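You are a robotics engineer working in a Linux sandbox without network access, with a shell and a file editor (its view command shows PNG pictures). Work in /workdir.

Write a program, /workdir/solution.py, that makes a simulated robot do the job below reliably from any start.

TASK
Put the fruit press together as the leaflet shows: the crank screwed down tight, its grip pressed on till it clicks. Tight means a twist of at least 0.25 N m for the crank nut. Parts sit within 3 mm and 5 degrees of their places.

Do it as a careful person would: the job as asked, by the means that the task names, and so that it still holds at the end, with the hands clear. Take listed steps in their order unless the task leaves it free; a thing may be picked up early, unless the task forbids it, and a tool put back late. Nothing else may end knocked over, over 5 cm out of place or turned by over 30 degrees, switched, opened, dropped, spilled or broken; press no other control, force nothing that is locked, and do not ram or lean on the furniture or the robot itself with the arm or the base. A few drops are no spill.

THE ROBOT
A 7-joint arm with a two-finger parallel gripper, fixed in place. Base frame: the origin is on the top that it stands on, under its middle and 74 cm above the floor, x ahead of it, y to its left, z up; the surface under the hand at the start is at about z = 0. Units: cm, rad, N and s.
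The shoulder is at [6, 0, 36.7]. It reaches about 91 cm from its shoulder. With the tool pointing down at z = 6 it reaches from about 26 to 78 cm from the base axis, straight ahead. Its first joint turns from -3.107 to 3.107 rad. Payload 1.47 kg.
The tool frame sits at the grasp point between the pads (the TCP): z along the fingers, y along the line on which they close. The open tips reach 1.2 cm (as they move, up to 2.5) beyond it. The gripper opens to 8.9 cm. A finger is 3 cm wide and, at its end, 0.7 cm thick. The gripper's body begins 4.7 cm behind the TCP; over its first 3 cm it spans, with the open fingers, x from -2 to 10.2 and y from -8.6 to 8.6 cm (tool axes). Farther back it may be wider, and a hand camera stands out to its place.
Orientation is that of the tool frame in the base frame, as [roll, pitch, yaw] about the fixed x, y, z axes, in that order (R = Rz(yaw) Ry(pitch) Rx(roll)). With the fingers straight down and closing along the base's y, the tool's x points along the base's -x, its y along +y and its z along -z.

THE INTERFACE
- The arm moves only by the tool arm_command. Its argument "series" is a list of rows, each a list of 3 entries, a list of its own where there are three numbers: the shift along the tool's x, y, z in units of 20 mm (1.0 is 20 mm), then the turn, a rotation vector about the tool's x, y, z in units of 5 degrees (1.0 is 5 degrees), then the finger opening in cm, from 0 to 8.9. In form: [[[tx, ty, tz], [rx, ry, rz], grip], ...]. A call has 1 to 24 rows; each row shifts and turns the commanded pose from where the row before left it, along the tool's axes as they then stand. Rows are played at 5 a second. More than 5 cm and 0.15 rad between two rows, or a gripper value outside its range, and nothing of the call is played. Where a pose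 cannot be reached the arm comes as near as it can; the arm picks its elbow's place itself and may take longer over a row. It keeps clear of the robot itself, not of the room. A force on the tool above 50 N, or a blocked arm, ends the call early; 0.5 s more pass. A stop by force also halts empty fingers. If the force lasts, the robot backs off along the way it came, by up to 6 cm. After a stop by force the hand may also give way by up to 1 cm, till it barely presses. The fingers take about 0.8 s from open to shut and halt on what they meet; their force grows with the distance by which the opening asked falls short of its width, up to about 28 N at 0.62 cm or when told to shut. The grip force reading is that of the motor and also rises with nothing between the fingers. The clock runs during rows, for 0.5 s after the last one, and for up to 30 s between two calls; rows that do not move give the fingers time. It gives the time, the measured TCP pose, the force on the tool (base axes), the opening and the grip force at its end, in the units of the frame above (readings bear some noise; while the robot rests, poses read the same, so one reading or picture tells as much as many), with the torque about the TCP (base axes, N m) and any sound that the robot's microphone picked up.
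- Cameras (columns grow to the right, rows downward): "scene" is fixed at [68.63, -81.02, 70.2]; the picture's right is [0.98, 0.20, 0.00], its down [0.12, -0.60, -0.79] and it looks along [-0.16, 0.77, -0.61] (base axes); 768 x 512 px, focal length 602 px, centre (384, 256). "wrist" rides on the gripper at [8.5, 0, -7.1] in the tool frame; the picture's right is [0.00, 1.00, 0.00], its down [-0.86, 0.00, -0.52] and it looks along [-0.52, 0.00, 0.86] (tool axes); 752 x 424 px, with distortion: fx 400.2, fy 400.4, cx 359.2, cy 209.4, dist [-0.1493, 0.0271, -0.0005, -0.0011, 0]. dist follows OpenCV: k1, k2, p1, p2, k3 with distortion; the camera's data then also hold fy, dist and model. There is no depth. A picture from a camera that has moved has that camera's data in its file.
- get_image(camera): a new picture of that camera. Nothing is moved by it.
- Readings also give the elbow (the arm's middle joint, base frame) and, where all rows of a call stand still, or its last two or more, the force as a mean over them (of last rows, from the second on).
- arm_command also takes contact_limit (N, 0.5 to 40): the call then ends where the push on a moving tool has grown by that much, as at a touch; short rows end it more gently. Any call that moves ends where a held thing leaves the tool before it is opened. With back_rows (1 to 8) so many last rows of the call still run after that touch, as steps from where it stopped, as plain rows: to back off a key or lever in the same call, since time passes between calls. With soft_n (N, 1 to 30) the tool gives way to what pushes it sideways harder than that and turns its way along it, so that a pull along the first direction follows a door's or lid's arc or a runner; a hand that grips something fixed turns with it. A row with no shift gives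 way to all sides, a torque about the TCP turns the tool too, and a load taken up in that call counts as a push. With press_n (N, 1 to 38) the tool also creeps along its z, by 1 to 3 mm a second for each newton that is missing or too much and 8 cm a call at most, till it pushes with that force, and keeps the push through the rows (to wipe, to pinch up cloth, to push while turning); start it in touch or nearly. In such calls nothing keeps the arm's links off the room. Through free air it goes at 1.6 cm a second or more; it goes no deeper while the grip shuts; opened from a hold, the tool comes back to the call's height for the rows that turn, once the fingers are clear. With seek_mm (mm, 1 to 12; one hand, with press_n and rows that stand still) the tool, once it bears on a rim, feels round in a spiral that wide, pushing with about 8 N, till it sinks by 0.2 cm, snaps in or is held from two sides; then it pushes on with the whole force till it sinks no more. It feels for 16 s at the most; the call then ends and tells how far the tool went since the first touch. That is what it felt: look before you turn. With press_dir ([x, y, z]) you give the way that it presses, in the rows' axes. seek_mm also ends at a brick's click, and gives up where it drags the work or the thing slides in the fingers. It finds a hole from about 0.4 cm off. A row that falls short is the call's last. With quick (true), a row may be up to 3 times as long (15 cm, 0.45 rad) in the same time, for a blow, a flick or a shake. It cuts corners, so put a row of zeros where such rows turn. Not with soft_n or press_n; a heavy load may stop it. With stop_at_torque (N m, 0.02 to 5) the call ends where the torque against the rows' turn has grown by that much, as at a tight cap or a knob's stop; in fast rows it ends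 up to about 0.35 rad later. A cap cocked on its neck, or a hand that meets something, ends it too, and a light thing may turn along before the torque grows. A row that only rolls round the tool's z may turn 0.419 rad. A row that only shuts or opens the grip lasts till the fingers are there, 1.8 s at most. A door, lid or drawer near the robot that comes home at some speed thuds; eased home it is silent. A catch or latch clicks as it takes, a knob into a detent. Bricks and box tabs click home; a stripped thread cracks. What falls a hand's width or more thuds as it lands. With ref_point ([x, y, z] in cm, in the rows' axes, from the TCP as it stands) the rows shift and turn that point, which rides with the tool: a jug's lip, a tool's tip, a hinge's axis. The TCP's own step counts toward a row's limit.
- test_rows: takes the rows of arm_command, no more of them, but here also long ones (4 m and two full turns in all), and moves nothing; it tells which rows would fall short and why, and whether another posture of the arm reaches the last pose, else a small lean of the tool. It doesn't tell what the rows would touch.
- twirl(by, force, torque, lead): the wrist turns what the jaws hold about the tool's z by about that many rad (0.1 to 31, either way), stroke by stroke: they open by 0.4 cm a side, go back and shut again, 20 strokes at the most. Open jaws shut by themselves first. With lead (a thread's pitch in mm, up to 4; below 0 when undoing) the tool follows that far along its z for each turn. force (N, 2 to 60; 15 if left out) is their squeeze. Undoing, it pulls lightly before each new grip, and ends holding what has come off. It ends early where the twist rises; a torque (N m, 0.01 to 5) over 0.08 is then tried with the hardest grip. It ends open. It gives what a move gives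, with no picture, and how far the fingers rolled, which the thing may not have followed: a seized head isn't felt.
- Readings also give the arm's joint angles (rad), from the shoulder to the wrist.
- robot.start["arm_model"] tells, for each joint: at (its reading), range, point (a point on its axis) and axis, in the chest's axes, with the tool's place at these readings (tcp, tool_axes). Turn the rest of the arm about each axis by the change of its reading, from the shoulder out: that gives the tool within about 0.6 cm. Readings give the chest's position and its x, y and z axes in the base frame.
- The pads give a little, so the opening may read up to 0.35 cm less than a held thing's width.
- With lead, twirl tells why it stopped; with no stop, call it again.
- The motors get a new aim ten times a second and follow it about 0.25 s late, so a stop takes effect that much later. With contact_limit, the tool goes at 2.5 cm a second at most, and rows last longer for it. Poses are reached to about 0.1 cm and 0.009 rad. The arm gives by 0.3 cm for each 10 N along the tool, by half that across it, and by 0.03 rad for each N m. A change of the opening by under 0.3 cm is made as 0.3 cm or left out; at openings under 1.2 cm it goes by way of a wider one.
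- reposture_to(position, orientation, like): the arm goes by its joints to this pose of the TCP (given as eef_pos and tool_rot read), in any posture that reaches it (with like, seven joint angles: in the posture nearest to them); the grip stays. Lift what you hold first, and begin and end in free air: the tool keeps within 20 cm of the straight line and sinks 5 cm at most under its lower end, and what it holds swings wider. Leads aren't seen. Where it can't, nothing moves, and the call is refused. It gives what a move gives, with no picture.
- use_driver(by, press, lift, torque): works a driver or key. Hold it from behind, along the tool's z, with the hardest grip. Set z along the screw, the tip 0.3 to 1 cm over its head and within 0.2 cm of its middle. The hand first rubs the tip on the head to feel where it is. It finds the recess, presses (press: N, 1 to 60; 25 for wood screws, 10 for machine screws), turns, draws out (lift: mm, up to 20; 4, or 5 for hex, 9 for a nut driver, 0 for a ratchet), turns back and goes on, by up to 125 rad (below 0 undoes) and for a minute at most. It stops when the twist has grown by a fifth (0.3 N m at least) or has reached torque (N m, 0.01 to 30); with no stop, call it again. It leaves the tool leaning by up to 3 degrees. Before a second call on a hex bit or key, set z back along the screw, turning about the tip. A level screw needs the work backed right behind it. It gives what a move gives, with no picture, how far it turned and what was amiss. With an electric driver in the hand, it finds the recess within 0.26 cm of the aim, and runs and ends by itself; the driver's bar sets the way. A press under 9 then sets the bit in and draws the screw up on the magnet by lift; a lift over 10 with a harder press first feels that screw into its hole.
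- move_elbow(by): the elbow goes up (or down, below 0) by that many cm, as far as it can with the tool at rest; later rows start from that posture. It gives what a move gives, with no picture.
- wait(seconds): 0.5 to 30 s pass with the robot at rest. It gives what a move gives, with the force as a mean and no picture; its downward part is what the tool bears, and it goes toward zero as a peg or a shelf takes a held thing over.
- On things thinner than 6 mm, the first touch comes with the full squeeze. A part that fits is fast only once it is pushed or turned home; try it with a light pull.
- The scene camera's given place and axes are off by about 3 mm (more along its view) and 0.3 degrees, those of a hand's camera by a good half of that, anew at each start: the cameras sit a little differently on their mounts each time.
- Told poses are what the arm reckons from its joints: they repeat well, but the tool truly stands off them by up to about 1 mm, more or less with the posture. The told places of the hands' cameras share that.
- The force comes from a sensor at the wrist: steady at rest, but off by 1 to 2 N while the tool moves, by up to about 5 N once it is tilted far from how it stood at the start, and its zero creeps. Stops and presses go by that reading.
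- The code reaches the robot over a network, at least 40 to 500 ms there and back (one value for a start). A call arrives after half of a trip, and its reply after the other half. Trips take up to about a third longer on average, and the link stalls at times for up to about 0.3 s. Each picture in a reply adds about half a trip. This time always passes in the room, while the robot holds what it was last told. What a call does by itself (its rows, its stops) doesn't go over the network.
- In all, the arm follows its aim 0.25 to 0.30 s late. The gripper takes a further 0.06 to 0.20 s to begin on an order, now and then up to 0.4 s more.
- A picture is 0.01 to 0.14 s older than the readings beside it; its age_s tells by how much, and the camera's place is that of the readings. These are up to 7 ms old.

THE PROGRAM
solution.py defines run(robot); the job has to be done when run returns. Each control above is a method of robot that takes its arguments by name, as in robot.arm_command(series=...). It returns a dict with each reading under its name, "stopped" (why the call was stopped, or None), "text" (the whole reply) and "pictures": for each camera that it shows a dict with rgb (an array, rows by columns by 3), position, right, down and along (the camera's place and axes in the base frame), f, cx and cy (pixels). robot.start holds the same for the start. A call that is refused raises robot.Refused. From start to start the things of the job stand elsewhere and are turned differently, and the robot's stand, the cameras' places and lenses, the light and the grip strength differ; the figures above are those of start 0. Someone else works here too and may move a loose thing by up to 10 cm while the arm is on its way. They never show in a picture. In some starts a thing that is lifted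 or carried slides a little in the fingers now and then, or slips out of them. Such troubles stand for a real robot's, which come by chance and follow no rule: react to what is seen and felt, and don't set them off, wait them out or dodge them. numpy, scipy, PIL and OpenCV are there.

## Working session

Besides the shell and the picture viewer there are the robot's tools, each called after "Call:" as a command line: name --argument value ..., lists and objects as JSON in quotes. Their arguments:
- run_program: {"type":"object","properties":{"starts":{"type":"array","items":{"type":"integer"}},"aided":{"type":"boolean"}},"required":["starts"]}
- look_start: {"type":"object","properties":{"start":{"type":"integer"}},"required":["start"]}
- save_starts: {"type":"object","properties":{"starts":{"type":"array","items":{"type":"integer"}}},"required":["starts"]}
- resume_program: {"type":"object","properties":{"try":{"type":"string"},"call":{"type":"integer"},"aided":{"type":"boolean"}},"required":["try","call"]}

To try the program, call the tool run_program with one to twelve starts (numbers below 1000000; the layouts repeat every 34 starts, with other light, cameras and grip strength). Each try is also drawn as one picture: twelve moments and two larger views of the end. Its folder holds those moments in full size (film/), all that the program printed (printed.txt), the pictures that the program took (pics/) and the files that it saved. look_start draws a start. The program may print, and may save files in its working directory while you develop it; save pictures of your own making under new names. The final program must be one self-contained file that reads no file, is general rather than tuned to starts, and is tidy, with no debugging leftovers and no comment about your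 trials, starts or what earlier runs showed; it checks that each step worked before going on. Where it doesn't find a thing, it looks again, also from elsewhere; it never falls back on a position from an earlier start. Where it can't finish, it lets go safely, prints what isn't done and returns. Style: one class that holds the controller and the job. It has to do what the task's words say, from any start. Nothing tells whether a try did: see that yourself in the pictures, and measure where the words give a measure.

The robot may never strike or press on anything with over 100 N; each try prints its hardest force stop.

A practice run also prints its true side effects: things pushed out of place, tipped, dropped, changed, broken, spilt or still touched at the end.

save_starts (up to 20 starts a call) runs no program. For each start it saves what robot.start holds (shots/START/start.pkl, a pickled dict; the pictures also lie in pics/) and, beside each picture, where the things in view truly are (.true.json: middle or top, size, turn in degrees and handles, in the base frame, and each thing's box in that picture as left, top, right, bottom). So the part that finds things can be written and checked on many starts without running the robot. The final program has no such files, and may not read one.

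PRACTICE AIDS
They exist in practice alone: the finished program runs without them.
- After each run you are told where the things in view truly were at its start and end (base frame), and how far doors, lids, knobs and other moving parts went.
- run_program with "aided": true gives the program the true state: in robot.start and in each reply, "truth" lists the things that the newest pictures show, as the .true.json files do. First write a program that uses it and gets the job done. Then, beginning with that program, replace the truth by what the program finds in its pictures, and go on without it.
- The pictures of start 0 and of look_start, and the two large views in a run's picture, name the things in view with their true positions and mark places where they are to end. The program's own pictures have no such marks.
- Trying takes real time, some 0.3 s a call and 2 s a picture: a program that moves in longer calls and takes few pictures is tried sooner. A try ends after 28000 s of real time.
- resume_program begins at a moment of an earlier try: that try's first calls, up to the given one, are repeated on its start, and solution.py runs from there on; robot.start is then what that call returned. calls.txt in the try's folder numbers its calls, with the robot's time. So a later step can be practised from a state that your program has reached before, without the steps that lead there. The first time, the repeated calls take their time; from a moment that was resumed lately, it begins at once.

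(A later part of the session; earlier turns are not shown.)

```bash
cd /workdir && ls && ls src dev runs | head -100 && wc -l src/* && cat build.sh
```

```text
build.sh
dev
pics
runs
shots
solution.py
src
start0
dev:
a.png
b.png
base.py
collect.py
data
dims.py
e1.py
e2.py
kin0.py
lib.py
meas.py
recal.py
room.py
sheet.py
sheet0.png
sheet12.png
sheet16.png
sheet20.png
sheet24.png
sheet28.png
sheet32.png
sheet4.png
sheet8.png
show.sh
spy.py
t0.py
t1.py
t10.py
t11.py
t2.py
t3.py
t4.py
t5.py
t6.py
t7.py
t8.py
t9.py
tile.py
truth.py

runs:
002_start1
004_start0
005_start3
006_start1
007_start1
008_start0
008_start10
009_start1
009_start10
009_start12
009_start17
009_start3
009_start4
009_start5
009_start9
010_start0
011_start0
012_start0
013_start1
014_start2
014_start3
014_start4
014_start5
014_start6
014_start7
014_start8
014_start9

src:
10_geometry.py
20_arm.py
30_shapes.py
33_fixtures.py
35_parts.py
40_vision.py
42_search.py
44_board.py
60_motion.py
62_looking.py
63_finding.py
64_planning.py
66_handling.py
70_job.py
99_run.py
  119 src/10_geometry.py
  249 src/20_arm.py
   64 src/30_shapes.py
   41 src/33_fixtures.py
  143 src/35_parts.py
  199 src/40_vision.py
  140 src/42_search.py
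   86 src/44_board.py
  153 src/60_motion.py
  110 src/62_looking.py
   50 src/63_finding.py
  118 src/64_planning.py
  151 src/66_handling.py
   67 src/70_job.py
    4 src/99_run.py
 1694 total
#!/bin/bash
# build.sh [dev tail files...]
cd /workdir; cat src/[0-9]*.py > solution.py
for f in "$@"; do echo >> solution.py; cat dev/$f >> solution.py; done
python3 -c "import ast;ast.parse(open('/workdir/solution.py').read())" && wc -l solution.py
```

```bash
cd /workdir && cat src/0* src/10_geometry* src/20_arm* src/30_shapes* src/33_fixtures*
```

```text
"""Puts the fruit press together: eight staves, ring, plunger, spacer, washer, crank nut and grip.

Every part is found by fitting its shape to pictures, is measured again in the fingers, is put on under
force control and is then looked at in its place. Lengths are in cm, poses are 4 x 4 matrices.
"""
from types import SimpleNamespace as Record

import cv2
import numpy as np
from scipy.optimize import least_squares
from scipy.spatial import ConvexHull
from scipy.spatial.transform import Rotation

# ---------------------------------------------------------------------------------------------- geometry

X, Y, Z = np.eye(3)
DEG = np.pi / 180


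def norm(v):
    return np.sqrt((v * v).sum(-1))


def unit(v):
    v = np.asarray(v, float)
    return v / (norm(v)[..., None] + 1e-12)


def spin(angle, axis):
    """Rotations by an angle, or an array of angles, about the axis with the given index."""
    angle = np.asarray(angle, float)
    i, j = (axis + 1) % 3, (axis + 2) % 3
    rot = np.zeros(angle.shape + (3, 3))
    rot[..., axis, axis] = 1
    rot[..., i, i] = rot[..., j, j] = np.cos(angle)
    rot[..., j, i] = np.sin(angle)
    rot[..., i, j] = -np.sin(angle)
    return rot


def from_vector(vector):
    return Rotation.from_rotvec(vector).as_matrix()


def to_vector(rot):
    return Rotation.from_matrix(rot).as_rotvec()


def swing(a, b):
    """The least rotation that takes direction a to direction b."""
    axis = np.cross(a, b)
    return from_vector(unit(axis) * np.arctan2(norm(axis), np.dot(a, b)))


def pose(place=(0, 0, 0), rot=np.eye(3)):
    place, rot = np.asarray(place, float), np.asarray(rot, float)
    out = np.zeros(np.broadcast_shapes(place.shape[:-1], rot.shape[:-2]) + (4, 4))
    out[..., :3, :3], out[..., :3, 3], out[..., 3, 3] = rot, place, 1
    return out


def turned(angle, axis=2):
    return pose(rot=spin(angle, axis))


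def inverse(frame):
    rot = np.swapaxes(frame[..., :3, :3], -1, -2)
    return pose(-(rot @ frame[..., :3, 3:])[..., 0], rot)


def apply(frame, points):
    """Points (n, 3) as seen from outside a frame, or from outside each frame of a stack."""
    return points @ np.swapaxes(frame[..., :3, :3], -1, -2) + frame[..., None, :3, 3]


def shifted(frame, shift):
    out = np.array(frame)
    out[..., :3, 3] += shift
    return out


def nudged(frame, step):
    """A frame shifted by step[:3] and turned about its origin by step[3:], both in the outer axes."""
    return pose(frame[..., :3, 3] + step[..., :3], from_vector(step[..., 3:]) @ frame[..., :3, :3])


def difference(frame, origin):
    """The step that nudges origin to frame."""
    return np.concatenate([frame[:3, 3] - origin[:3, 3], to_vector(frame[:3, :3] @ origin[:3, :3].T)])


def between(start, goal, step, turn):
    """Evenly spaced frames from after the start up to the goal."""
    way = difference(goal, start)
    count = int(max(norm(way[:3]) / step, norm(way[3:]) / turn)) + 1
    return [nudged(start, way * (k + 1) / count) for k in range(count)]


def angle_between(a, b):
    return float(np.arccos(np.clip(np.dot(unit(a), unit(b)), -1, 1)))


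def ramp(values, zero, one):
    return np.clip((values - zero) / (one - zero), 0, 1)


def heading(angle):
    angle = np.asarray(angle, float)
    return np.stack([np.cos(angle), np.sin(angle), 0 * angle], -1)


def grid(*axes):
    return np.stack(np.meshgrid(*axes, indexing="ij"), -1).reshape(-1, len(axes)).astype(float)


def spaced(low, high, gap):
    return np.linspace(low, high, max(2, int(np.ceil((high - low) / gap - 1e-9)) + 1))


# ------------------------------------------------------------------------------------------- arm and hand

SHOULDER = np.array([6.0, 0.0, 36.7])
UPPER_ARM = np.array([5.25, 0.0, 29.3])
FOREARM = np.array([-7.75, 0.0, 34.25])
WRIST = np.array([-7.6, 0.0, 9.7])
HAND_LENGTH = 14.98
JOINT_LOW = np.array([-3.054, -2.024, -3.054, -0.052, -3.054, -1.658, -3.054])
JOINT_HIGH = np.array([3.054, 2.059, 3.054, 3.159, 3.054, 3.106, 3.054])
JOINT_AXES = (2, 1, 2, 1, 2, 1, 2)
WIDE_OPEN = 8.9

# Balls that cover the links: the joint that carries each, its centre from that joint, and its radius.
LINK_BALLS = [(2, (0, 0, 12), 7.0), (2, (0, 0, 20), 6.5), (2, (5.25, 0, 29.3), 8.0),
              (3, (-7.75, 0, 4), 6.5), (3, (-7.75, 0, 12), 5.5), (3, (-7.75, 0, 19), 5.0),
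              (4, (0, 0, -10), 5.0), (4, (0, -3, -5), 4.8), (4, (0, -3.5, 0), 4.8), (4, (0, 1, 0), 4.8),
              (5, (-4, 0, 0), 4.8), (5, (-7.6, 0, -2.5), 4.8), (5, (-7.6, 0, 2.5), 4.6), (5, (-7.6, 0, 7), 4.6)]
LINK_RADII = np.array([ball[2] for ball in LINK_BALLS])


def joint_frames(joints):
    """The axes of each link, the point on each joint's axis and the tool's pose, for one posture or many."""
    joints = np.asarray(joints, float)
    rots = [spin(joints[..., 0], 2)]
    for k in range(1, 7):
        rots.append(rots[-1] @ spin(joints[..., k], JOINT_AXES[k]))
    shoulder = SHOULDER + 0 * joints[..., :3]
    elbow = shoulder + rots[2] @ UPPER_ARM
    wrist = elbow + rots[3] @ FOREARM
    flange = wrist + rots[5] @ WRIST
    tool = pose(flange + rots[6][..., 2] * HAND_LENGTH, rots[6] * [-1, -1, 1])
    return rots, [shoulder, shoulder, shoulder, elbow, wrist, wrist, flange], tool


def tool_pose(joints):
    return joint_frames(joints)[2]


def link_balls(joints):
    rots, places, _ = joint_frames(joints)
    return np.stack([places[k] + rots[k] @ np.array(centre, float) for k, centre, _ in LINK_BALLS], -2)


def joint_room(joints):
    return np.minimum(joints - JOINT_LOW, JOINT_HIGH - joints).min(-1)


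def postures(tool, count=90):
    """All postures that reach a tool pose, for evenly spaced angles of the last joint."""
    last = np.linspace(JOINT_LOW[6], JOINT_HIGH[6], count)
    hand = tool[:3, :3] @ spin(-last - np.pi, 2)
    reach = tool[:3, 3] - tool[:3, 2] * HAND_LENGTH - hand @ WRIST - SHOULDER
    upper, fore = norm(UPPER_ARM), norm(FOREARM)
    cosine = (norm(reach) ** 2 - upper ** 2 - fore ** 2) / (2 * upper * fore)
    keep = np.abs(cosine) < 0.9995
    last, hand, line = last[keep], hand[keep], unit(reach[keep])
    bend = np.arccos(cosine[keep]) + np.arctan2(UPPER_ARM[0], UPPER_ARM[2]) - np.arctan2(FOREARM[0], FOREARM[2])
    elbow = spin(bend, 1)
    chord = unit(UPPER_ARM + elbow @ FOREARM)
    local = np.stack([np.cross(Y, chord), Y + 0 * chord, chord], 1)
    slant = (local @ elbow[:, :, 2:])[..., 0]
    along = (hand[:, :, 1] * line).sum(1)
    across = hand[:, :, 1] - line * along[:, None]
    swivel = -slant[:, 2] * along / (slant[:, 0] * norm(across) + 1e-12)
    out = []
    for side in (1, -1):
        sine = side * np.sqrt(np.clip(1 - swivel ** 2, 0, 1))
        x = unit(across) * swivel[:, None] + np.cross(line, unit(across)) * sine[:, None]
        arm = np.stack([x, np.cross(line, x), line], 2) @ local
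        rest = np.swapaxes(arm @ elbow, 1, 2) @ hand
        roll, pitch = np.arctan2(-rest[:, 0, 1], rest[:, 1, 1]), np.arctan2(-rest[:, 2, 0], rest[:, 2, 2])
        pitch = np.where(pitch < -2.4, pitch + 2 * np.pi, pitch)
        for s in (1, -1):
            out.append(np.stack([np.arctan2(s * arm[:, 1, 2], s * arm[:, 0, 2]),
                                 s * np.arccos(np.clip(arm[:, 2, 2], -1, 1)),
                                 np.arctan2(s * arm[:, 2, 1], -s * arm[:, 2, 0]),
                                 bend, roll, pitch, last], 1)[np.abs(swivel) < 1])
    out = np.concatenate(out)
    return out[joint_room(out) > 0.1]


def unhandiness(tools):
    """A guess at how hard tool poses are for the arm: it likes the fingers down, or outward when far."""
    outward = (tools[..., :3, 3] - SHOULDER) * [1, 1, 0]
    lean = np.interp(norm(outward), (10, 25, 55, 80), (-0.3, 0, 0.1, 0.9))
    easiest = unit(outward) * np.sin(lean)[..., None] - Z * np.cos(lean)[..., None]
    inward = np.maximum(-(tools[..., :3, 2] * unit(outward)).sum(-1), 0)
    return (3 * (1 - (tools[..., :3, 2] * easiest).sum(-1)) + inward * ramp(norm(outward), 30, 60)
            + 0.3 * np.maximum(-(tools[..., :3, 0] * unit(outward)).sum(-1), 0) ** 2)


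def follow(joints, goal):
    """The postures by which the arm takes the tool straight to a pose, or None if it can't."""
    start = tool_pose(joints)
    way = difference(goal, start)
    count = int(max(norm(way[:3]) / 2, norm(way[3:]) / 0.12)) + 1
    path = [np.array(joints, float)]
    for share in np.arange(1, count + 1) / count:
        aim, joints = nudged(start, way * share), path[-1]
        for _ in range(12):
            rots, places, tool = joint_frames(joints)
            error = difference(aim, tool) * [1, 1, 1, 20, 20, 20]
            if norm(error) < 0.03:
                break
            axes = np.array([rot[:, k] for rot, k in zip(rots, JOINT_AXES)])
            jacobian = np.hstack([np.cross(axes, tool[:3, 3] - places), 20 * axes]).T
            joints = joints + jacobian.T @ np.linalg.solve(jacobian @ jacobian.T + 0.05 * np.eye(6), error)
        else:
            return None
        if joint_room(joints) < 0.03 or np.abs(joints - path[-1]).max() > 0.6:
            return None
        path.append(joints)


def awkwardness(joints):
    """A cost that favours a high elbow, an untwisted arm and joints far from their ends."""
    elbow = joint_frames(joints)[1][3]
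    room = np.minimum(joints - JOINT_LOW, JOINT_HIGH - joints)
    return (0.4 * joints[..., 2] ** 2 + 0.12 * joints[..., 4] ** 2 + 0.03 * (66 - elbow[..., 2])
            + 8 * (np.maximum(0.55 - room, 0) ** 2).sum(-1) + 6 * np.maximum(0.75 - joints[..., 3], 0)
            + np.maximum(np.abs(joints[..., 0]) - 1.7, 0))


def tip_reach(opening):
    """How far the fingertips stand beyond the tool's centre; they swing on links."""
    return np.sqrt(5.5 ** 2 - (opening / 2 - 0.9) ** 2) - 3.0


def balls(centres, radius):
    return np.column_stack([centres, np.broadcast_to(radius, len(centres))])


def both_sides(cloud):
    return np.vstack([cloud, cloud * np.array([1, -1, 1, 1])[:cloud.shape[1]]])


def finger_balls(opening, gap=0.5):
    half, tip = opening / 2, tip_reach(opening)
    pad = grid(spaced(-1.4, 1.4, gap), [half + 0.1, half + 0.58], spaced(tip - 3.9, tip - 0.1, gap))
    back = grid(spaced(-0.8, 0.8, gap), [half + 1.2], spaced(tip - 3.9, tip - 1.0, gap))
    return both_sides(balls(np.vstack([pad, back]), 0.1))


def body_balls(opening, gap=1.2):
    """Balls over the finger links, the gripper's body and the camera."""
    joint = np.array([0, opening / 2 + 1.15, tip_reach(opening) - 4.55])
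    knuckle = [0, np.interp(opening, (0, 3.3, 6, 8.9), (4.5, 6.1, 7.3, 8.1)),
               np.interp(opening, (0, 3.3, 6, 8.9), (-4.4, -5.0, -5.8, -7.0))]
    outer = np.vstack([np.linspace(joint, joint + [0, 1.6, -1.75], 4), np.linspace(joint + [0, 1.6, -1.75], knuckle, 4),
                       np.linspace(knuckle, [0, 4, -8.5], 4)])
    inner = np.vstack([np.linspace(joint, [0, 2, -7], 5)[:3] + side * X for side in (-0.7, 0.7)])
    shell = grid(spaced(-1, 1, gap / 2), spaced(-1, 1, gap / 4), spaced(-15, -5.6, gap))
    shell = shell[(np.abs(shell[:, :2]).max(1) > 0.99) | (shell[:, 2] > -5.7)]
    shell[:, 0] *= np.interp(shell[:, 2], (-15, -5.6), (2.8, 1.8))
    shell[:, 1] *= 4.0
    return np.vstack([both_sides(balls(np.vstack([outer, inner]), 0.75)), balls(shell, 0.9),
                      balls(grid([-4.8], [-0.9, 0.9], [-11.2, -10, -8.9]), 1.0),
                      balls(np.array([[9.3, -0.5, -8.4], [9.3, 0.5, -8.4]]), 1.8),
                      balls(np.linspace([4, 0, -11.8], [7.6, 0, -9.4], 4), 1.0), balls(grid([0], [-4.8, 4.8], [-16.4]), 1.3)])


def hand_balls(opening):
    return np.vstack([finger_balls(opening), body_balls(opening)])


def rough_hand_balls(opening):
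    """A few large balls around the whole hand, for moves through free air."""
    half, tip = opening / 2, tip_reach(opening)
    fingers = balls(grid([-0.8, 0.8], [half + 0.5], tip - np.array([0.7, 2.3, 4.0])), 1.1)
    links = np.array([[0, half + 2.6, tip - 6.2, 1.5], [0, np.interp(opening, (0, 8.9), (4.3, 7.6)), tip - 7.7, 1.7]])
    body = balls(grid([0], [2.6], [-7.6, -10.5, -14]), np.array([3.4, 3.7, 4.0]))
    return np.vstack([both_sides(np.vstack([fingers, links, body])),
                      [[-4, 0, -10, 2.8], [9.3, 0, -8.4, 2.2], [5.5, 0, -10.8, 2.0]]])


def finger_solids(opening):
    """Convex solids over the fingers and their links, for what they hide from the hand's camera."""
    half, tip = opening / 2, tip_reach(opening)
    pad = np.vstack([grid((-1.55, 1.55), (half, half + 0.8), (tip - 4.1, tip + 0.03)),
                     grid((-1, 1), [half + 1.45], (tip - 4.1, tip - 0.8))])
    link = grid((-1.5, 1.5), (half + 0.2, half + 3.5), (tip - 7.5, tip - 3.8))
    return [solid(corners * [1, side, 1]) for corners in (pad, link) for side in (1, -1)]


def block(xs, ys, zs):
    """An obstacle that is a box."""
    low, high = np.array([xs, ys, zs], float).T
    return Record(frame=pose((low + high) / 2), size=(high - low) / 2, bore=None)


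def drum(radius, zs, bore=0.0, centre=(0, 0)):
    """An obstacle that is an upright cylinder or tube."""
    return Record(frame=pose((*centre, (zs[0] + zs[1]) / 2)), size=np.array([radius, radius, (zs[1] - zs[0]) / 2]),
                  bore=bore)


def placed(obstacles, frame):
    return [Record(frame=frame @ o.frame, size=o.size, bore=o.bore) for o in obstacles]


def swollen(obstacles, margin):
    return [Record(frame=o.frame, size=o.size + margin, bore=o.bore and o.bore - margin) for o in obstacles]


def distances(points, obstacles, far=6.0):
    """The distance from each point to the nearest obstacle, up to far; it is below zero inside one."""
    flat = points.reshape(-1, 3)
    out = np.full(len(flat), far)
    low, high = flat.min(0) - far, flat.max(0) + far
    for o in obstacles:
        centre, extent = o.frame[:3, 3], np.abs(o.frame[:3, :3]) @ o.size
        if (centre - extent > high).any() or (centre + extent < low).any():
            continue
        x, y, z = np.abs(o.frame[:3, :3].T @ (flat - centre).T)
        if o.bore is None:
            a, b = x - o.size[0], y - o.size[1]
        else:
            radius = np.hypot(x, y)
            a, b = radius - o.size[0], (o.bore or -far) - radius
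        c = z - o.size[2]
        outside = np.sqrt(np.maximum(a, 0) ** 2 + np.maximum(b, 0) ** 2 + np.maximum(c, 0) ** 2)
        out = np.minimum(out, outside + np.minimum(np.maximum(np.maximum(a, b), c), 0))
    return out.reshape(points.shape[:-1])


def clearance(cloud, frames, obstacles, far=6.0):
    """The least gap between a cloud of balls, carried by each of the frames, and the obstacles."""
    return (distances(apply(frames, cloud[:, :3]), obstacles, far + cloud[:, 3].max()) - cloud[:, 3]).min(-1)


TABLE = [block((-200, 200), (-200, 200), (-50, 0))]
STAND = [block((-15, 13.4), (-13.4, 22), (6.8, 10)), drum(12.0, (0, 7)), drum(3.2, (10, 120), centre=(-11.5, 17)),
         drum(6.4, (10, 12), centre=SHOULDER[:2]), drum(5.4, (10, 42), centre=SHOULDER[:2])]


def arm_clearance(joints, cloud, obstacles):
    """The least gap between the arm and the obstacles, or between the arm and itself or its hand."""
    centres, tool = link_balls(joints), tool_pose(joints)
    outside = (distances(centres[..., 1:, :], obstacles, 14.0) - LINK_RADII[1:]).min(-1)
    hand = apply(tool, cloud[:, :3])
    ends = np.concatenate([hand, centres[..., 7:, :]], -2)
    upper = norm(ends[..., None, :] - centres[..., None, :2, :]) - LINK_RADII[:2]
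    upper = (upper.min(-1) - np.concatenate([cloud[:, 3], LINK_RADII[7:]])).min(-1)
    top = (norm(ends - SHOULDER) - 8.0 - np.concatenate([cloud[:, 3], LINK_RADII[7:]])).min(-1)
    fore = ((norm(hand[..., None, :] - centres[..., None, 2:7, :]) - LINK_RADII[2:7]).min(-1) - cloud[:, 3]).min(-1)
    return np.minimum(np.minimum(outside, top), np.minimum(upper, fore + 1.0))


# ------------------------------------------------------------------------------------------------ shapes


def lathe(profile, sides=40, centre=(0, 0, 0)):
    """Corners of a convex solid of revolution with the given (radius, height) profile."""
    ring = heading(np.arange(sides) * 2 * np.pi / sides)
    return np.concatenate([ring * r + Z * z for r, z in profile]) + centre


def solid(corners):
    """A convex solid: its corners, its planes and its edges (ends, both normals, whether it is a crease)."""
    hull = ConvexHull(corners)
    edges = []
    for i, (face, neighbours) in enumerate(zip(hull.simplices, hull.neighbors)):
        for k, j in enumerate(neighbours):
            n1, n2 = hull.equations[i, :3], hull.equations[j, :3]
            if j > i and n1 @ n2 < 1 - 1e-7:
                a, b = corners[np.delete(face, k)]
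                edges.append((a, b, n1, n2, n1 @ n2 < 0.8))
    centre = (corners.min(0) + corners.max(0)) / 2
    return Record(corners=corners, planes=np.unique(hull.equations.round(6), axis=0), edges=edges,
                  centre=centre, radius=norm(corners - centre).max())


def outline(corners, normal):
    """Edges of a closed line on a face; they are seen whenever that face is."""
    return [(a, b, normal, normal, True) for a, b in zip(corners, np.roll(corners, -1, 0))]


def circle(radius, height, normal=Z, sides=24):
    return outline(lathe([(radius, height)], sides), normal)


def rectangle(frame, length, width, normal=Z):
    corners = np.array([[-1, -1, 0], [1, -1, 0], [1, 1, 0], [-1, 1, 0]]) * [length / 2, width / 2, 0]
    return outline(apply(frame, corners), normal)


def shape(bodies, lines=(), gap=0.3):
    """Sample points on the edges of a union of convex solids, and on further lines."""
    solids = [solid(corners) for corners in bodies]
    rows = []
    for owner, edges in [(s, s.edges) for s in solids] + [(None, lines)]:
        others = [s for s in solids if owner is not None and s is not owner]
        for a, b, n1, n2, crease in edges:
            count = max(1, int(round(norm(b - a) / gap)))
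            for point in a + (b - a) * (np.arange(count)[:, None] + 0.5) / count:
                if all((s.planes[:, :3] @ point + s.planes[:, 3]).max() > 0.02 for s in others):
                    rows.append(np.concatenate([point, unit(b - a), n1, n2, [crease, norm(b - a) / count]]))
    rows = np.array(rows)
    return Record(solids=solids, points=rows[:, :3], tangents=rows[:, 3:6], n1=rows[:, 6:9], n2=rows[:, 9:12],
                  crease=rows[:, 12] > 0, length=rows[:, 13])


def spread_out(points, count):
    """The indices of some points that lie as far from each other as they can."""
    chosen, gaps = [], norm(points - points.mean(0))
    for k in range(min(count, len(points))):
        chosen.append(gaps.argmax())
        reach = norm(points - points[chosen[-1]])
        gaps = np.minimum(gaps, reach) if k else reach
    return np.array(chosen)


# ---------------------------------------------------------------------------------------- the workplace
# The board's frame has its origin on the table under the spindle, x along the board and y away from the spout.

BOARD_TOP, RACK_TOP, SLOT_TOP, SPINDLE_TOP = 1.4, 3.18, 6.42, 20.8
SLOT_RADIUS = 5.48
RACK_ROWS = (4.0, 13.48)


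def slot_lines(length, width, height):
    """The edges of a band with eight slots."""
    centres = [turned(k * np.pi / 4) @ pose((0, SLOT_RADIUS, height)) for k in range(8)]
    return sum((rectangle(centre, length, width) for centre in centres), circle(4.54, height, sides=48))


RACK_BOXES = [((-38.58, -15.18), (y - 1.48, y + 1.48), (BOARD_TOP, RACK_TOP)) for y in RACK_ROWS]
RACK_SLOTS = pose(grid(-26.88 + 6.17 * (np.arange(4) - 1.5), RACK_ROWS, [RACK_TOP]))
PAN_SLOTS = turned((np.arange(8) - 2) * np.pi / 4) @ pose((0, SLOT_RADIUS, SLOT_TOP))
REST_BOX = ((23.5, 24.7), (9.1, 12.1), (BOARD_TOP, 2.85))
BOARD_BOX = ((-42, 42), (-13.5, 18.5), (0, BOARD_TOP))
BOARD = shape([grid(*sides) for sides in [BOARD_BOX, REST_BOX] + RACK_BOXES], gap=0.6)
PAN = shape([lathe([(0.6, 5), (0.6, SPINDLE_TOP - 0.35), (0.5, SPINDLE_TOP)])],
            slot_lines(2.48, 1.08, SLOT_TOP) + circle(6.87, SLOT_TOP, sides=48)
            + circle(9.15, SLOT_TOP + 0.16, sides=96) + circle(9.75, SLOT_TOP + 0.16, sides=96), gap=0.37)
PAN_SOLIDS = [solid(lathe([(8.5, 2.8), (9.7, 4.0), (9.7, SLOT_TOP - 0.05)], 24)), solid(lathe([(0.6, 5), (0.6, 20.7)], 12))]
BOARD_BULK = [block(*sides) for sides in [BOARD_BOX, REST_BOX] + RACK_BOXES]
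PAN_BULK = [drum(9.8, (BOARD_TOP, 6.65), 9.1), drum(6.87, (BOARD_TOP, SLOT_TOP), 4.54), drum(9.8, (BOARD_TOP, 4.0)),
            drum(0.6, (4, SPINDLE_TOP)), block((-0.8, 0.8), (-12.6, -9), (BOARD_TOP, 5))]
SURROUNDINGS = [block((-150, 150), (39, 60), (0, 28)), block((-150, -62), (12, 60), (0, 75)),
                block((62, 150), (12, 60), (0, 75)), block((-150, -84), (-150, 60), (0, 120))]

# The leaflet's frame has its origin in the middle of its lower edge; it leans back on a prop.
LEAFLET_LEAN = 26.2 * DEG
LEAFLET_SHEET = turned(-LEAFLET_LEAN, 0)
LEAFLET = shape([], rectangle(LEAFLET_SHEET @ pose((0, 0, 14.75), spin(np.pi / 2, 0)), 42, 29.5, -LEAFLET_SHEET[:3, 1]), 0.8)
LEAFLET_SOLIDS = [solid(np.vstack([grid((-21, 21), (0, 19), [0]), grid((-21, 21), [13], [26.4])]))]
LEAFLET_BULK = (placed([block((-21.3, 21.3), (-0.2, 1), (0, 29.8))], LEAFLET_SHEET)
                + [block((-21.3, 21.3), (3, 20), (0, 6)), block((-21.3, 21.3), (7, 20), (0, 14)),
                   block((-21.3, 21.3), (11, 20), (0, 22))])
STAND_SOLIDS = [solid(grid((-15, 13.4), (-13.4, 22), (7, 10))), solid(lathe([(6, 10), (6, 42)], 12, (*SHOULDER[:2], 0)))]

cat: 'src/0*': No such file or directory
```

```bash
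cd /workdir && cat src/35_parts.py src/40_vision.py
```

```text
# ------------------------------------------------------------------------------------------------- parts
# A stave has its origin in its middle, x along its width and z along its length. The other parts have theirs in
# the middle of the face that goes down on the press, with z up; the nut's x points to its pin.


def euler_grid(yaws, pitches, rolls):
    """Rotations about z, then the new x, then the new z, for all combinations of angles in degrees."""
    yaw, pitch, roll = (grid(yaws, pitches, rolls) * DEG).T
    return spin(yaw, 2) @ spin(pitch, 0) @ spin(roll, 2)


def axis_grid(tilts, rolls=(0,)):
    """Rotations that tilt a round part by the given angles, in all directions."""
    rings = [euler_grid(np.arange(0, 360, 360 / max(1, round(24 * np.sin(tilt * DEG)))), [tilt], rolls) for tilt in tilts]
    return np.concatenate(rings)


PAD_CORNER, PAD_TIP, PAD_MIDDLE = (1.5, 0), (0, 0), (0, 1.5)


def pinch(point, pad, down, along, tilt, width, cost):
    """Two grasps, half a turn apart. The fingers point down, the hand leans along by the tilt (degrees), and
    the point lies between the pads at the given place on them (sideways, back from the tip)."""
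    cosine, sine = np.cos(tilt * DEG), np.sin(tilt * DEG)
    approach, sideways = down * cosine - along * sine, down * sine + along * cosine
    place = point - pad[0] * sideways + (pad[1] - tip_reach(width)) * approach
    return [(pose(place, np.column_stack([x, np.cross(approach, x), approach])), width, cost) for x in (sideways, -sideways)]


def stave_grasps():
    """By the edges from over a face, by the faces from over an end, and by the faces from over an edge."""
    out = []
    for tilt, depth, at in grid((0, 15, 30, 40, 50), (1.1, 0.38, 0.12), (3.1, 1.6, 0, -1.5)):
        cost = np.interp(depth, (0.12, 0.38, 1.1), (1.5, 0.3, 0)) + 0.1 * (3 - at) + max(tilt - 30, 0) / 30
        out += pinch(depth * Y + at * Z, PAD_CORNER, Y, Z, tilt, 3.3, cost)
    for tilt in (15, 30, 40, 50):
        out += pinch(0.38 * Y + 4.05 * Z, PAD_CORNER, Y, Z, tilt, 2.4, 2.5 + max(tilt - 30, 0) / 30)
    for side, tilt, depth in grid((1, -1), (0, 12, 20, 28, 36, 45, 55), (2.7, 2.0)):
        out += pinch((5.25 - depth) * Z, PAD_TIP, -Z, side * X, tilt, 1.0, tilt / 60 + (2.7 - depth))
    for tilt, depth, at in grid((0, 30, 45), (1.4, 0.6), (3.5, 1.5)):
        out += pinch(depth * X + at * Z, PAD_CORNER, X, Z, tilt, 1.0, 2.4 - depth)
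    return out


def ring_grasps():
    return [grasp for angle, side, tilt, height in grid((0, np.pi / 8), (1, -1), (0, 7, 14), (0.15, 0.4))
            for grasp in pinch(5.58 * heading(angle) + (height + 1.5 * np.sin(tilt * DEG)) * Z, PAD_TIP, -Z,
                               side * heading(angle + np.pi / 2), tilt, 2.58, tilt / 8 + 4 * height)]


def round_grasps(width, upright, lying=()):
    """Grasps across a round part: (height, place on the pad, tilt, cost) for one that stands, with tilts over
    90 degrees for one that is upside down, and (height, depth, tilt, cost) for one that lies."""
    out = []
    for height, pad, tilt, cost in upright:
        down, tilt = (-Z, tilt) if tilt < 90 else (Z, 180 - tilt)
        beyond = min(1.5, 0.2 / np.tan(max(tilt, 1) * DEG)) if pad == PAD_CORNER else 0
        out += pinch(height * Z + beyond * X, pad, down, X, tilt, width, cost)
    for height, depth, tilt, cost in lying:
        out += pinch(height * Z - depth * X, PAD_CORNER, -X, Z if tilt >= 0 else -Z, abs(tilt), width, cost)
    return out


def nut_grasps():
    """By the bar from either side, and by the hub from either end."""
    out = []
    for a, b, tilt, depth in grid((1, -1), (1, -1), (0, 12, 24, 36), (0.9, 0.5)):
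        slant = (depth - 1.5 * np.sin(tilt * DEG)) * np.tan(tilt * DEG)
        out += pinch(np.array([3.55 - b * slant, a * (depth - 0.9 * np.sin(tilt * DEG)), 1.915]), PAD_TIP, a * Y, b * X, tilt,
                     0.97, tilt / 30 + 2 * (0.9 - depth))
    for b, tilt in grid((1, -1), (0, 20, 40)):
        out += pinch((0.2 + 1.5 * np.sin(tilt * DEG)) * Z, PAD_TIP, -Z, b * X, tilt, 2.96, tilt / 30)
        out += pinch((2.3 - 1.5 * np.sin(tilt * DEG)) * Z, PAD_TIP, Z, b * X, tilt, 2.96, tilt / 30)
    return out


def around(count):
    return turned(np.arange(count) * 2 * np.pi / count)


def describe(colour, model, bulk, rests, grasps, likenesses, stances, count=1):
    """A kind of part: its shape for pictures, its bulk for clearances, the ways it may lie, its grasps, the turns
    that leave it as it is, and the ways to set it down for a new grasp."""
    low, high = model.points.min(0), model.points.max(0)
    inside = grid(*[spaced(a, b, 0.2) for a, b in zip(low, high)])
    depth = -distances(inside, bulk)
    core = inside[depth > min(0.38, 0.7 * depth.max())]
    core = np.vstack([core[norm(core - core.mean(0)).argmin()], core[spread_out(core, 19)]])
    grasps = [(frame, width, cost) for frame, width, cost in grasps
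              if clearance(np.vstack([body_balls(width), finger_balls(width + 0.8)]), frame, bulk) > 0.1]
    frames, widths, costs = map(np.array, zip(*grasps))
    return Record(colour=colour, shape=model, bulk=bulk, rests=rests, grasps=frames, widths=widths, costs=costs,
                  likenesses=likenesses, stances=stances, count=count, core=core, middle=(low + high) / 2,
                  skin=model.points[spread_out(model.points, 90)], reach=norm(high - low) / 2)


TENON, STAVE_BODY = 1.5, 7.5
PIN = np.array([5.95, 0, 0])
UPRIGHT = pose()
PARTS = {
    "ring": describe(
        "red", shape([lathe([(6.87, 0), (6.87, 1.2)], 64)], slot_lines(2.56, 1.16, 1.2), 0.37),
        [drum(6.87, (0, 1.2), 4.54)], axis_grid((0, 8, 16, 26), (0, 15, 30)), ring_grasps(), around(8), [UPRIGHT]),
    "plunger": describe(
        "oak", shape([lathe([(4.35, 0), (4.35, 1.2)], 48), lathe([(1.6, 1.1), (1.6, 11.2)])], circle(0.68, 11.2), 0.37),
        [drum(4.35, (0, 1.2)), drum(1.6, (0, 11.2))], axis_grid((0, 10, 20, 60, 75, 90, 105, 180)),
        round_grasps(3.2, [(h, PAD_MIDDLE, t, t / 90 + h - 9.3) for h in (9.3, 10.2) for t in (0, 20, 35, 50, 65)],
                     [(9.3, 1.4, t, 1.5) for t in (20, 45)]), around(24), [UPRIGHT]),
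    "spacer": describe(
        "brown", shape([lathe([(2.4, 0), (2.4, 3)])], circle(0.68, 3) + circle(0.68, 0, -Z)),
        [drum(2.4, (0, 3))], axis_grid((0, 15, 30, 90)),
        round_grasps(4.8, [(h, PAD_CORNER, t, t / 60 + h / 2) for h in (0.4, 1.3) for t in (0, 15, 30, 45, 55)],
                     [(1.5, 1.7, t, 0.5) for t in (25, 45)]), around(24), [UPRIGHT]),
    "nut": describe(
        "iron", shape([lathe([(1.48, 0), (1.48, 2.5)]), grid((-3.4, 7.1), (-0.75, 0.75), (1.43, 2.4)),
                       lathe([(0.38, 2.3), (0.38, 4.45)], 24, PIN)], circle(0.62, 2.5) + circle(0.62, 0, -Z), 0.25),
        [drum(1.5, (0, 2.5)), block((-3.4, 7.1), (-0.75, 0.75), (1.43, 2.4)), drum(0.38, (2.4, 4.45), centre=PIN[:2])],
        np.concatenate([euler_grid(range(0, 360, 10), [90], (-20, -6, 8, 172, 186, 200)),
                        euler_grid(range(0, 360, 10), (0, 45, 135, 180), (0, 180))]),
        nut_grasps(), around(1), [pose(1.48 * Z, spin(side * np.pi / 2, 0) @ spin(-side * 0.1, 2)) for side in (1, -1)]),
    "washer": describe(
        "brass", shape([lathe([(1.7, 0), (1.7, 0.8)])], circle(0.68, 0.8) + circle(0.68, 0, -Z), 0.2),
        [drum(1.7, (0, 0.8), 0.68)], axis_grid((0, 20, 40, 65, 90)),
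        round_grasps(3.4, [(h, PAD_CORNER, t, t / 30 + 3 * h) for h in (0.12, 0.3) for t in (0, 10, 20, 32, 45)],
                     [(0.4, 1.2, t, 0.5) for t in (25, 45)]), around(24), [UPRIGHT]),
    "grip": describe(
        "brown", shape([lathe([(0.89, 0), (0.89, 2.23)]), lathe([(0.89, 2.13), (1.3, 2.7), (1.28, 3.8), (1.05, 4.12), (0.75, 4.2)])],
                       circle(0.4, 0, -Z), 0.2),
        [drum(0.89, (0, 2.7)), drum(1.3, (2.4, 4.2))], axis_grid((0, 55, 81, 105, 180)),
        round_grasps(2.6, [(2.2, PAD_CORNER, t, 0.0) for t in (0, 15)] + [(4.0, PAD_CORNER, t, 0.5) for t in (120, 135, 150)],
                     [(3.25, 1.05, t, 0.3 + abs(t - 50) / 40) for t in (-20, 0, 20, 35, 50, 62)]),
        around(24), [UPRIGHT, pose(0.88 * Z, spin(81.5 * DEG, 0))]),
    "stave": describe(
        "oak", shape([grid((-1.65, 1.65), (-0.5, 0.5), (-3.75, 3.75)),
                      np.vstack([grid((-1.2, 1.2), (-0.5, 0.5), (-4.85, 4.85)), grid((-1, 1), (-0.3, 0.3), (-5.25, 5.25))])]),
        [block((-1.65, 1.65), (-0.5, 0.5), (-3.75, 3.75)), block((-1.2, 1.2), (-0.5, 0.5), (-5.25, 5.25))],
        np.concatenate([euler_grid(range(0, 180, 10), (66, 78, 90, 102, 114), (-25, 0, 25)),
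                        euler_grid(range(0, 180, 10), [90], (-55, 55, 90)), euler_grid(range(0, 180, 15), [0], [0]),
                        euler_grid(range(0, 360, 15), (25, 48), [0])]),
        stave_grasps(), np.array([UPRIGHT] + [turned(np.pi, axis) for axis in range(3)]),
        [pose(0.5 * Z, spin(np.pi / 2, 0))], 8),
}

# ------------------------------------------------------------------------------------------------ pictures

TONES = np.array([[1 / 3, 1.4, 0], [1 / 3, -1.4, 1.4], [1 / 3, 0, -1.4]], np.float32)


def project(view, points):
    """Pixels and depths of points in a picture."""
    local = (points - view.frame[:3, 3]) @ view.frame[:3, :3]
    depth = local[..., 2]
    near = np.maximum(depth, 0.5)
    x, y = np.clip(local[..., 0] / near, -3, 3), np.clip(local[..., 1] / near, -3, 3)
    k1, k2, p1, p2, k3 = view.dist
    r2 = x * x + y * y
    radial = 1 + r2 * (k1 + r2 * (k2 + r2 * k3))
    u = x * radial + 2 * p1 * x * y + p2 * (r2 + 2 * x * x)
    v = y * radial + p1 * (r2 + 2 * y * y) + 2 * p2 * x * y
    return np.stack([u * view.focal[0] + view.centre[0], v * view.focal[1] + view.centre[1]], -1), depth


def in_picture(view, pixels, depth, border=3):
    height, width = view.rgb.shape[:2]
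    u, v = pixels[..., 0], pixels[..., 1]
    return (depth > 1) & (u > border) & (v > border) & (u < width - 1 - border) & (v < height - 1 - border)


def sample(image, pixels):
    """Bilinear values of an image at an array of pixels of any shape."""
    flat = pixels.reshape(-1, 2).astype(np.float32)
    count = len(flat)
    flat = np.concatenate([flat, np.zeros((-count % 1024 or 1024, 2), np.float32)]).reshape(-1, 1024, 2)
    values = cv2.remap(image, flat, None, cv2.INTER_LINEAR, borderMode=cv2.BORDER_REPLICATE)
    return values.reshape((-1,) + image.shape[2:])[:count].reshape(pixels.shape[:-1] + image.shape[2:])


def make_view(picture):
    """A picture with its camera. White is the colour of the board, screens are solids that hide things."""
    rot = Rotation.from_matrix(np.array([picture["right"], picture["down"], picture["along"]]).T).as_matrix()
    rgb = np.asarray(picture["rgb"])
    light = cv2.GaussianBlur(rgb.astype(np.float32) / 255, (0, 0), 0.7)
    bright = light[light.min(2) > np.percentile(light.min(2), 80)]
    grain = np.median(norm((light[::4, 2:] - light[::4, :-2]) @ TONES)) / 2
    return Record(rgb=rgb, light=light, grain=grain, frame=pose(picture["position"], rot), white=np.median(bright, 0),
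                  focal=np.array([picture["f"], picture.get("fy", picture["f"])]),
                  centre=np.array([picture["cx"], picture["cy"]]) - 0.5,
                  dist=np.asarray(picture.get("dist", np.zeros(5)), float), maps={}, screens=[])


def colour_mask(view, colour):
    """For each pixel, from 0 to 1, how well it matches a material."""
    if colour not in view.maps:
        logs = np.log(cv2.GaussianBlur(view.light, (0, 0), 0.8) / view.white + np.float32(0.015))
        red, yellow, level = logs[..., 0] - logs[..., 1], logs[..., 1] - logs[..., 2], logs.max(2)
        terms = {"red": lambda: [ramp(red, 0.2, 0.32), ramp(red - 2 * yellow, 0.1, 0.3)],
                 "oak": lambda: [ramp(yellow, 0.2, 0.27), ramp(red - 0.4 * yellow, -0.03, 0.03), ramp(red - yellow, 0.1, 0.02)],
                 "brass": lambda: [ramp(yellow, 0.2, 0.32), ramp(red - 0.45 * yellow, 0.03, -0.03)],
                 "brown": lambda: [ramp(red, 0.14, 0.2), ramp(red - yellow, 0, 0.05), ramp(red - 2.5 * yellow, 0.22, 0.1),
                                   ramp(level, -0.2, -0.35)],
                 "iron": lambda: [ramp(level, -0.5, -0.75), ramp(red + yellow, 0.16, 0.08)]}
        view.maps[colour] = np.minimum.reduce(terms[colour]()).astype(np.float32)
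    return view.maps[colour]


def look_up(view, image, points, outside=np.nan):
    """The values of an image where points of the room show in it."""
    pixels, depth = project(view, points)
    return np.where(in_picture(view, pixels, depth), sample(image, pixels), outside)


def hidden(points, eye, solids, frame):
    """Which points the solids, standing at frame, hide from the eye."""
    back = inverse(frame)
    points, eye = apply(back, points), apply(back, eye[None])[0]
    rays = eye - points
    reach = norm(rays)
    rays = rays / reach[:, None]
    out = np.zeros(len(points), bool)
    for body in solids:
        offset = body.centre - points
        along = np.clip((offset * rays).sum(1), 0, reach)
        near = np.flatnonzero(~out & (norm(offset - rays * along[:, None]) < body.radius))
        if len(near):
            gaps = points[near] @ body.planes[:, :3].T + body.planes[:, 3] + 0.015
            rates = rays[near] @ body.planes[:, :3].T
            meets = -gaps / np.where(np.abs(rates) < 1e-9, 1e-9, rates)
            enter = np.where(rates <= -1e-9, meets, 0).max(1)
            leave = np.where(rates > -1e-9, meets, np.inf).min(1)
            out[near] = np.maximum(enter, 0) < np.minimum(leave, reach[near])
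    return out


def visible_edges(model, frame, view, screens=()):
    """The edge points of a shape that a picture should show, with their pixels and normals."""
    eye = view.frame[:3, 3]
    sight = unit(apply(inverse(frame), eye[None]) - model.points)
    f1, f2 = (sight * model.n1).sum(1), (sight * model.n2).sum(1)
    contour = (f1 > 0) != (f2 > 0)
    index = np.flatnonzero(contour | (model.crease & (np.minimum(f1, f2) > 0.2)))
    points = apply(frame, model.points[index])
    pixels, depth = project(view, points)
    shown = ~hidden(points, eye, model.solids, frame)
    whole = model.length[index][shown].sum()
    shown &= in_picture(view, pixels, depth)
    for solids, place in list(view.screens) + list(screens):
        if shown.any():
            shown[shown] = ~hidden(points[shown], eye, solids, place)
    index, points, pixels, depth = index[shown], points[shown], pixels[shown], depth[shown]
    along = project(view, points + 0.02 * model.tangents[index] @ frame[:3, :3].T)[0] - pixels
    normals = unit(along[:, ::-1] * [1, -1])
    outward = project(view, points + 0.02 * (model.n1 + model.n2)[index] @ frame[:3, :3].T)[0] - pixels
    normals *= np.where((normals * outward).sum(1) < 0, -1, 1)[:, None]
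    return Record(index=index, points=points, pixels=pixels, normals=normals, contour=contour[index], depth=depth,
                  weight=np.minimum(norm(along) * 50 * model.length[index] / 4, 1.0),
                  share=model.length[index].sum() / max(whole, 1e-6))


def find_edges(view, edges, window, mask=None):
    """How far along its normal the picture's nearest clear edge lies from each point, and how clear it is."""
    steps = np.arange(-np.ceil(window) - 2, np.ceil(window) + 2.1)
    line = edges.pixels[:, None] + steps[:, None] * edges.normals[:, None]
    side = edges.normals[:, None, ::-1] * [1, -1]
    light = sum(sample(view.light, line + k * side) for k in (-1.2, 0, 1.2)) / 3
    slope = norm((light[:, 2:] - light[:, :-2]) @ TONES) / 2
    middle = slope[:, 1:-1]
    peak = (middle >= slope[:, :-2]) & (middle > slope[:, 2:])
    contrast = (middle - view.grain) / (light[:, 2:-2].mean(2) + 0.03)
    clear = ramp(contrast, 0.006, 0.035) * peak
    merit = clear * (0.6 + 0.4 * ramp(contrast, 0, 0.15))
    if mask is not None:
        member = sample(mask, line)
        inner, outer = member[:, :-4], member[:, 4:]
        leaving = 0.3 + 0.3 * inner + 1.2 * np.maximum(inner - outer, 0) - 0.3 * np.maximum(outer - inner, 0)
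        merit *= np.where(edges.contour[:, None], leaving, 0.3 + 0.7 * np.maximum(inner, outer))
    best = (merit * np.exp(-(steps[2:-2] / window) ** 2)).argmax(1)
    rows = np.arange(len(best))
    left, top, right = slope[rows, best], slope[rows, best + 1], slope[rows, best + 2]
    fine = np.clip(0.5 * (left - right) / np.minimum(left - 2 * top + right, -1e-9), -0.5, 0.5)
    return steps[2:-2][best] + fine, clear[rows, best]


def stiffness(shifts, turns, axes=np.eye(3)):
    """A prior's information matrix from its spreads (cm, rad) along and about the given axes."""
    out = np.zeros((6, 6))
    out[:3, :3] = axes @ np.diag(np.broadcast_to(shifts, 3) ** -2.0) @ axes.T
    out[3:, 3:] = axes @ np.diag(np.broadcast_to(turns, 3) ** -2.0) @ axes.T
    return out


def about(information, lever):
    """An information matrix for a point at a lever from a frame's origin, restated for the origin."""
    carry = np.eye(6)
    carry[:3, 3:] = np.cross(np.eye(3), lever).T
    return carry.T @ information @ carry


def fit(model, frame, views, colour=None, windows=(8, 6, 4, 3, 2, 2, 1.5), prior=None, screens=()):
    """Moves a shape onto the edges in the pictures. A prior is a pose with its information matrix."""
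    anchor, hold = prior or (frame, stiffness(3.0, 1.0))
    for window in windows:
        rows, offsets, weights = [np.zeros((0, 6))], [np.zeros(0)], [np.zeros(0)]
        for view in views:
            edges = visible_edges(model, frame, view, screens)
            if len(edges.index) < 4:
                continue
            offset, clear = find_edges(view, edges, window, colour and colour_mask(view, colour))
            moved = project(view, edges.points + 0.01 * np.eye(3)[:, None])[0] - edges.pixels
            gradient = (moved * edges.normals).sum(2).T * 100
            rows.append(np.hstack([gradient, np.cross(edges.points - frame[:3, 3], gradient)]))
            offsets.append(offset)
            weights.append(clear * edges.weight * np.where(edges.contour, 1, 0.6))
        rows, offsets, weights = np.concatenate(rows), np.concatenate(offsets), np.concatenate(weights)
        step, away = np.zeros(6), difference(frame, anchor)
        damping = stiffness(0.1 * window, 0.04 * window)
        for scale in (window, 0.5 * window, 0.35 * window):
            robust = weights / (1 + ((offsets - rows @ step) / scale) ** 2) ** 2 / max(0.3 * window, 0.7) ** 2
            information = rows.T @ (rows * robust[:, None]) + hold
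            step = np.linalg.solve(information + damping, rows.T @ (robust * offsets) - hold @ away)
        frame = nudged(frame, step)
    return frame


def support(model, frame, views, colour=None, screens=(), slack=1.5):
    """For each picture, the share of a shape's outline that is in sight, and the share of that which is there."""
    out = []
    for view in views:
        edges = visible_edges(model, frame, view, screens)
        if len(edges.index) < 4:
            out.append((0.0, 0.0))
            continue
        offset, clear = find_edges(view, edges, 2.0)
        found = np.minimum(2 * clear, 1) * np.clip(2 - np.abs(offset) / slack * 1.5, 0, 1)
        if colour:
            mask = colour_mask(view, colour)
            inner, outer = (sample(mask, edges.pixels + k * edges.normals) for k in (-2.5, 2.5))
            found *= np.clip(2 * np.where(edges.contour, inner, np.maximum(inner, outer)), 0, 1)
        weight = edges.weight * np.where(edges.contour, 1, 0.2)
        out.append((edges.share, (found * weight).sum() / (weight.sum() + 1e-9)))
    return np.array(out).reshape(-1, 2)
```

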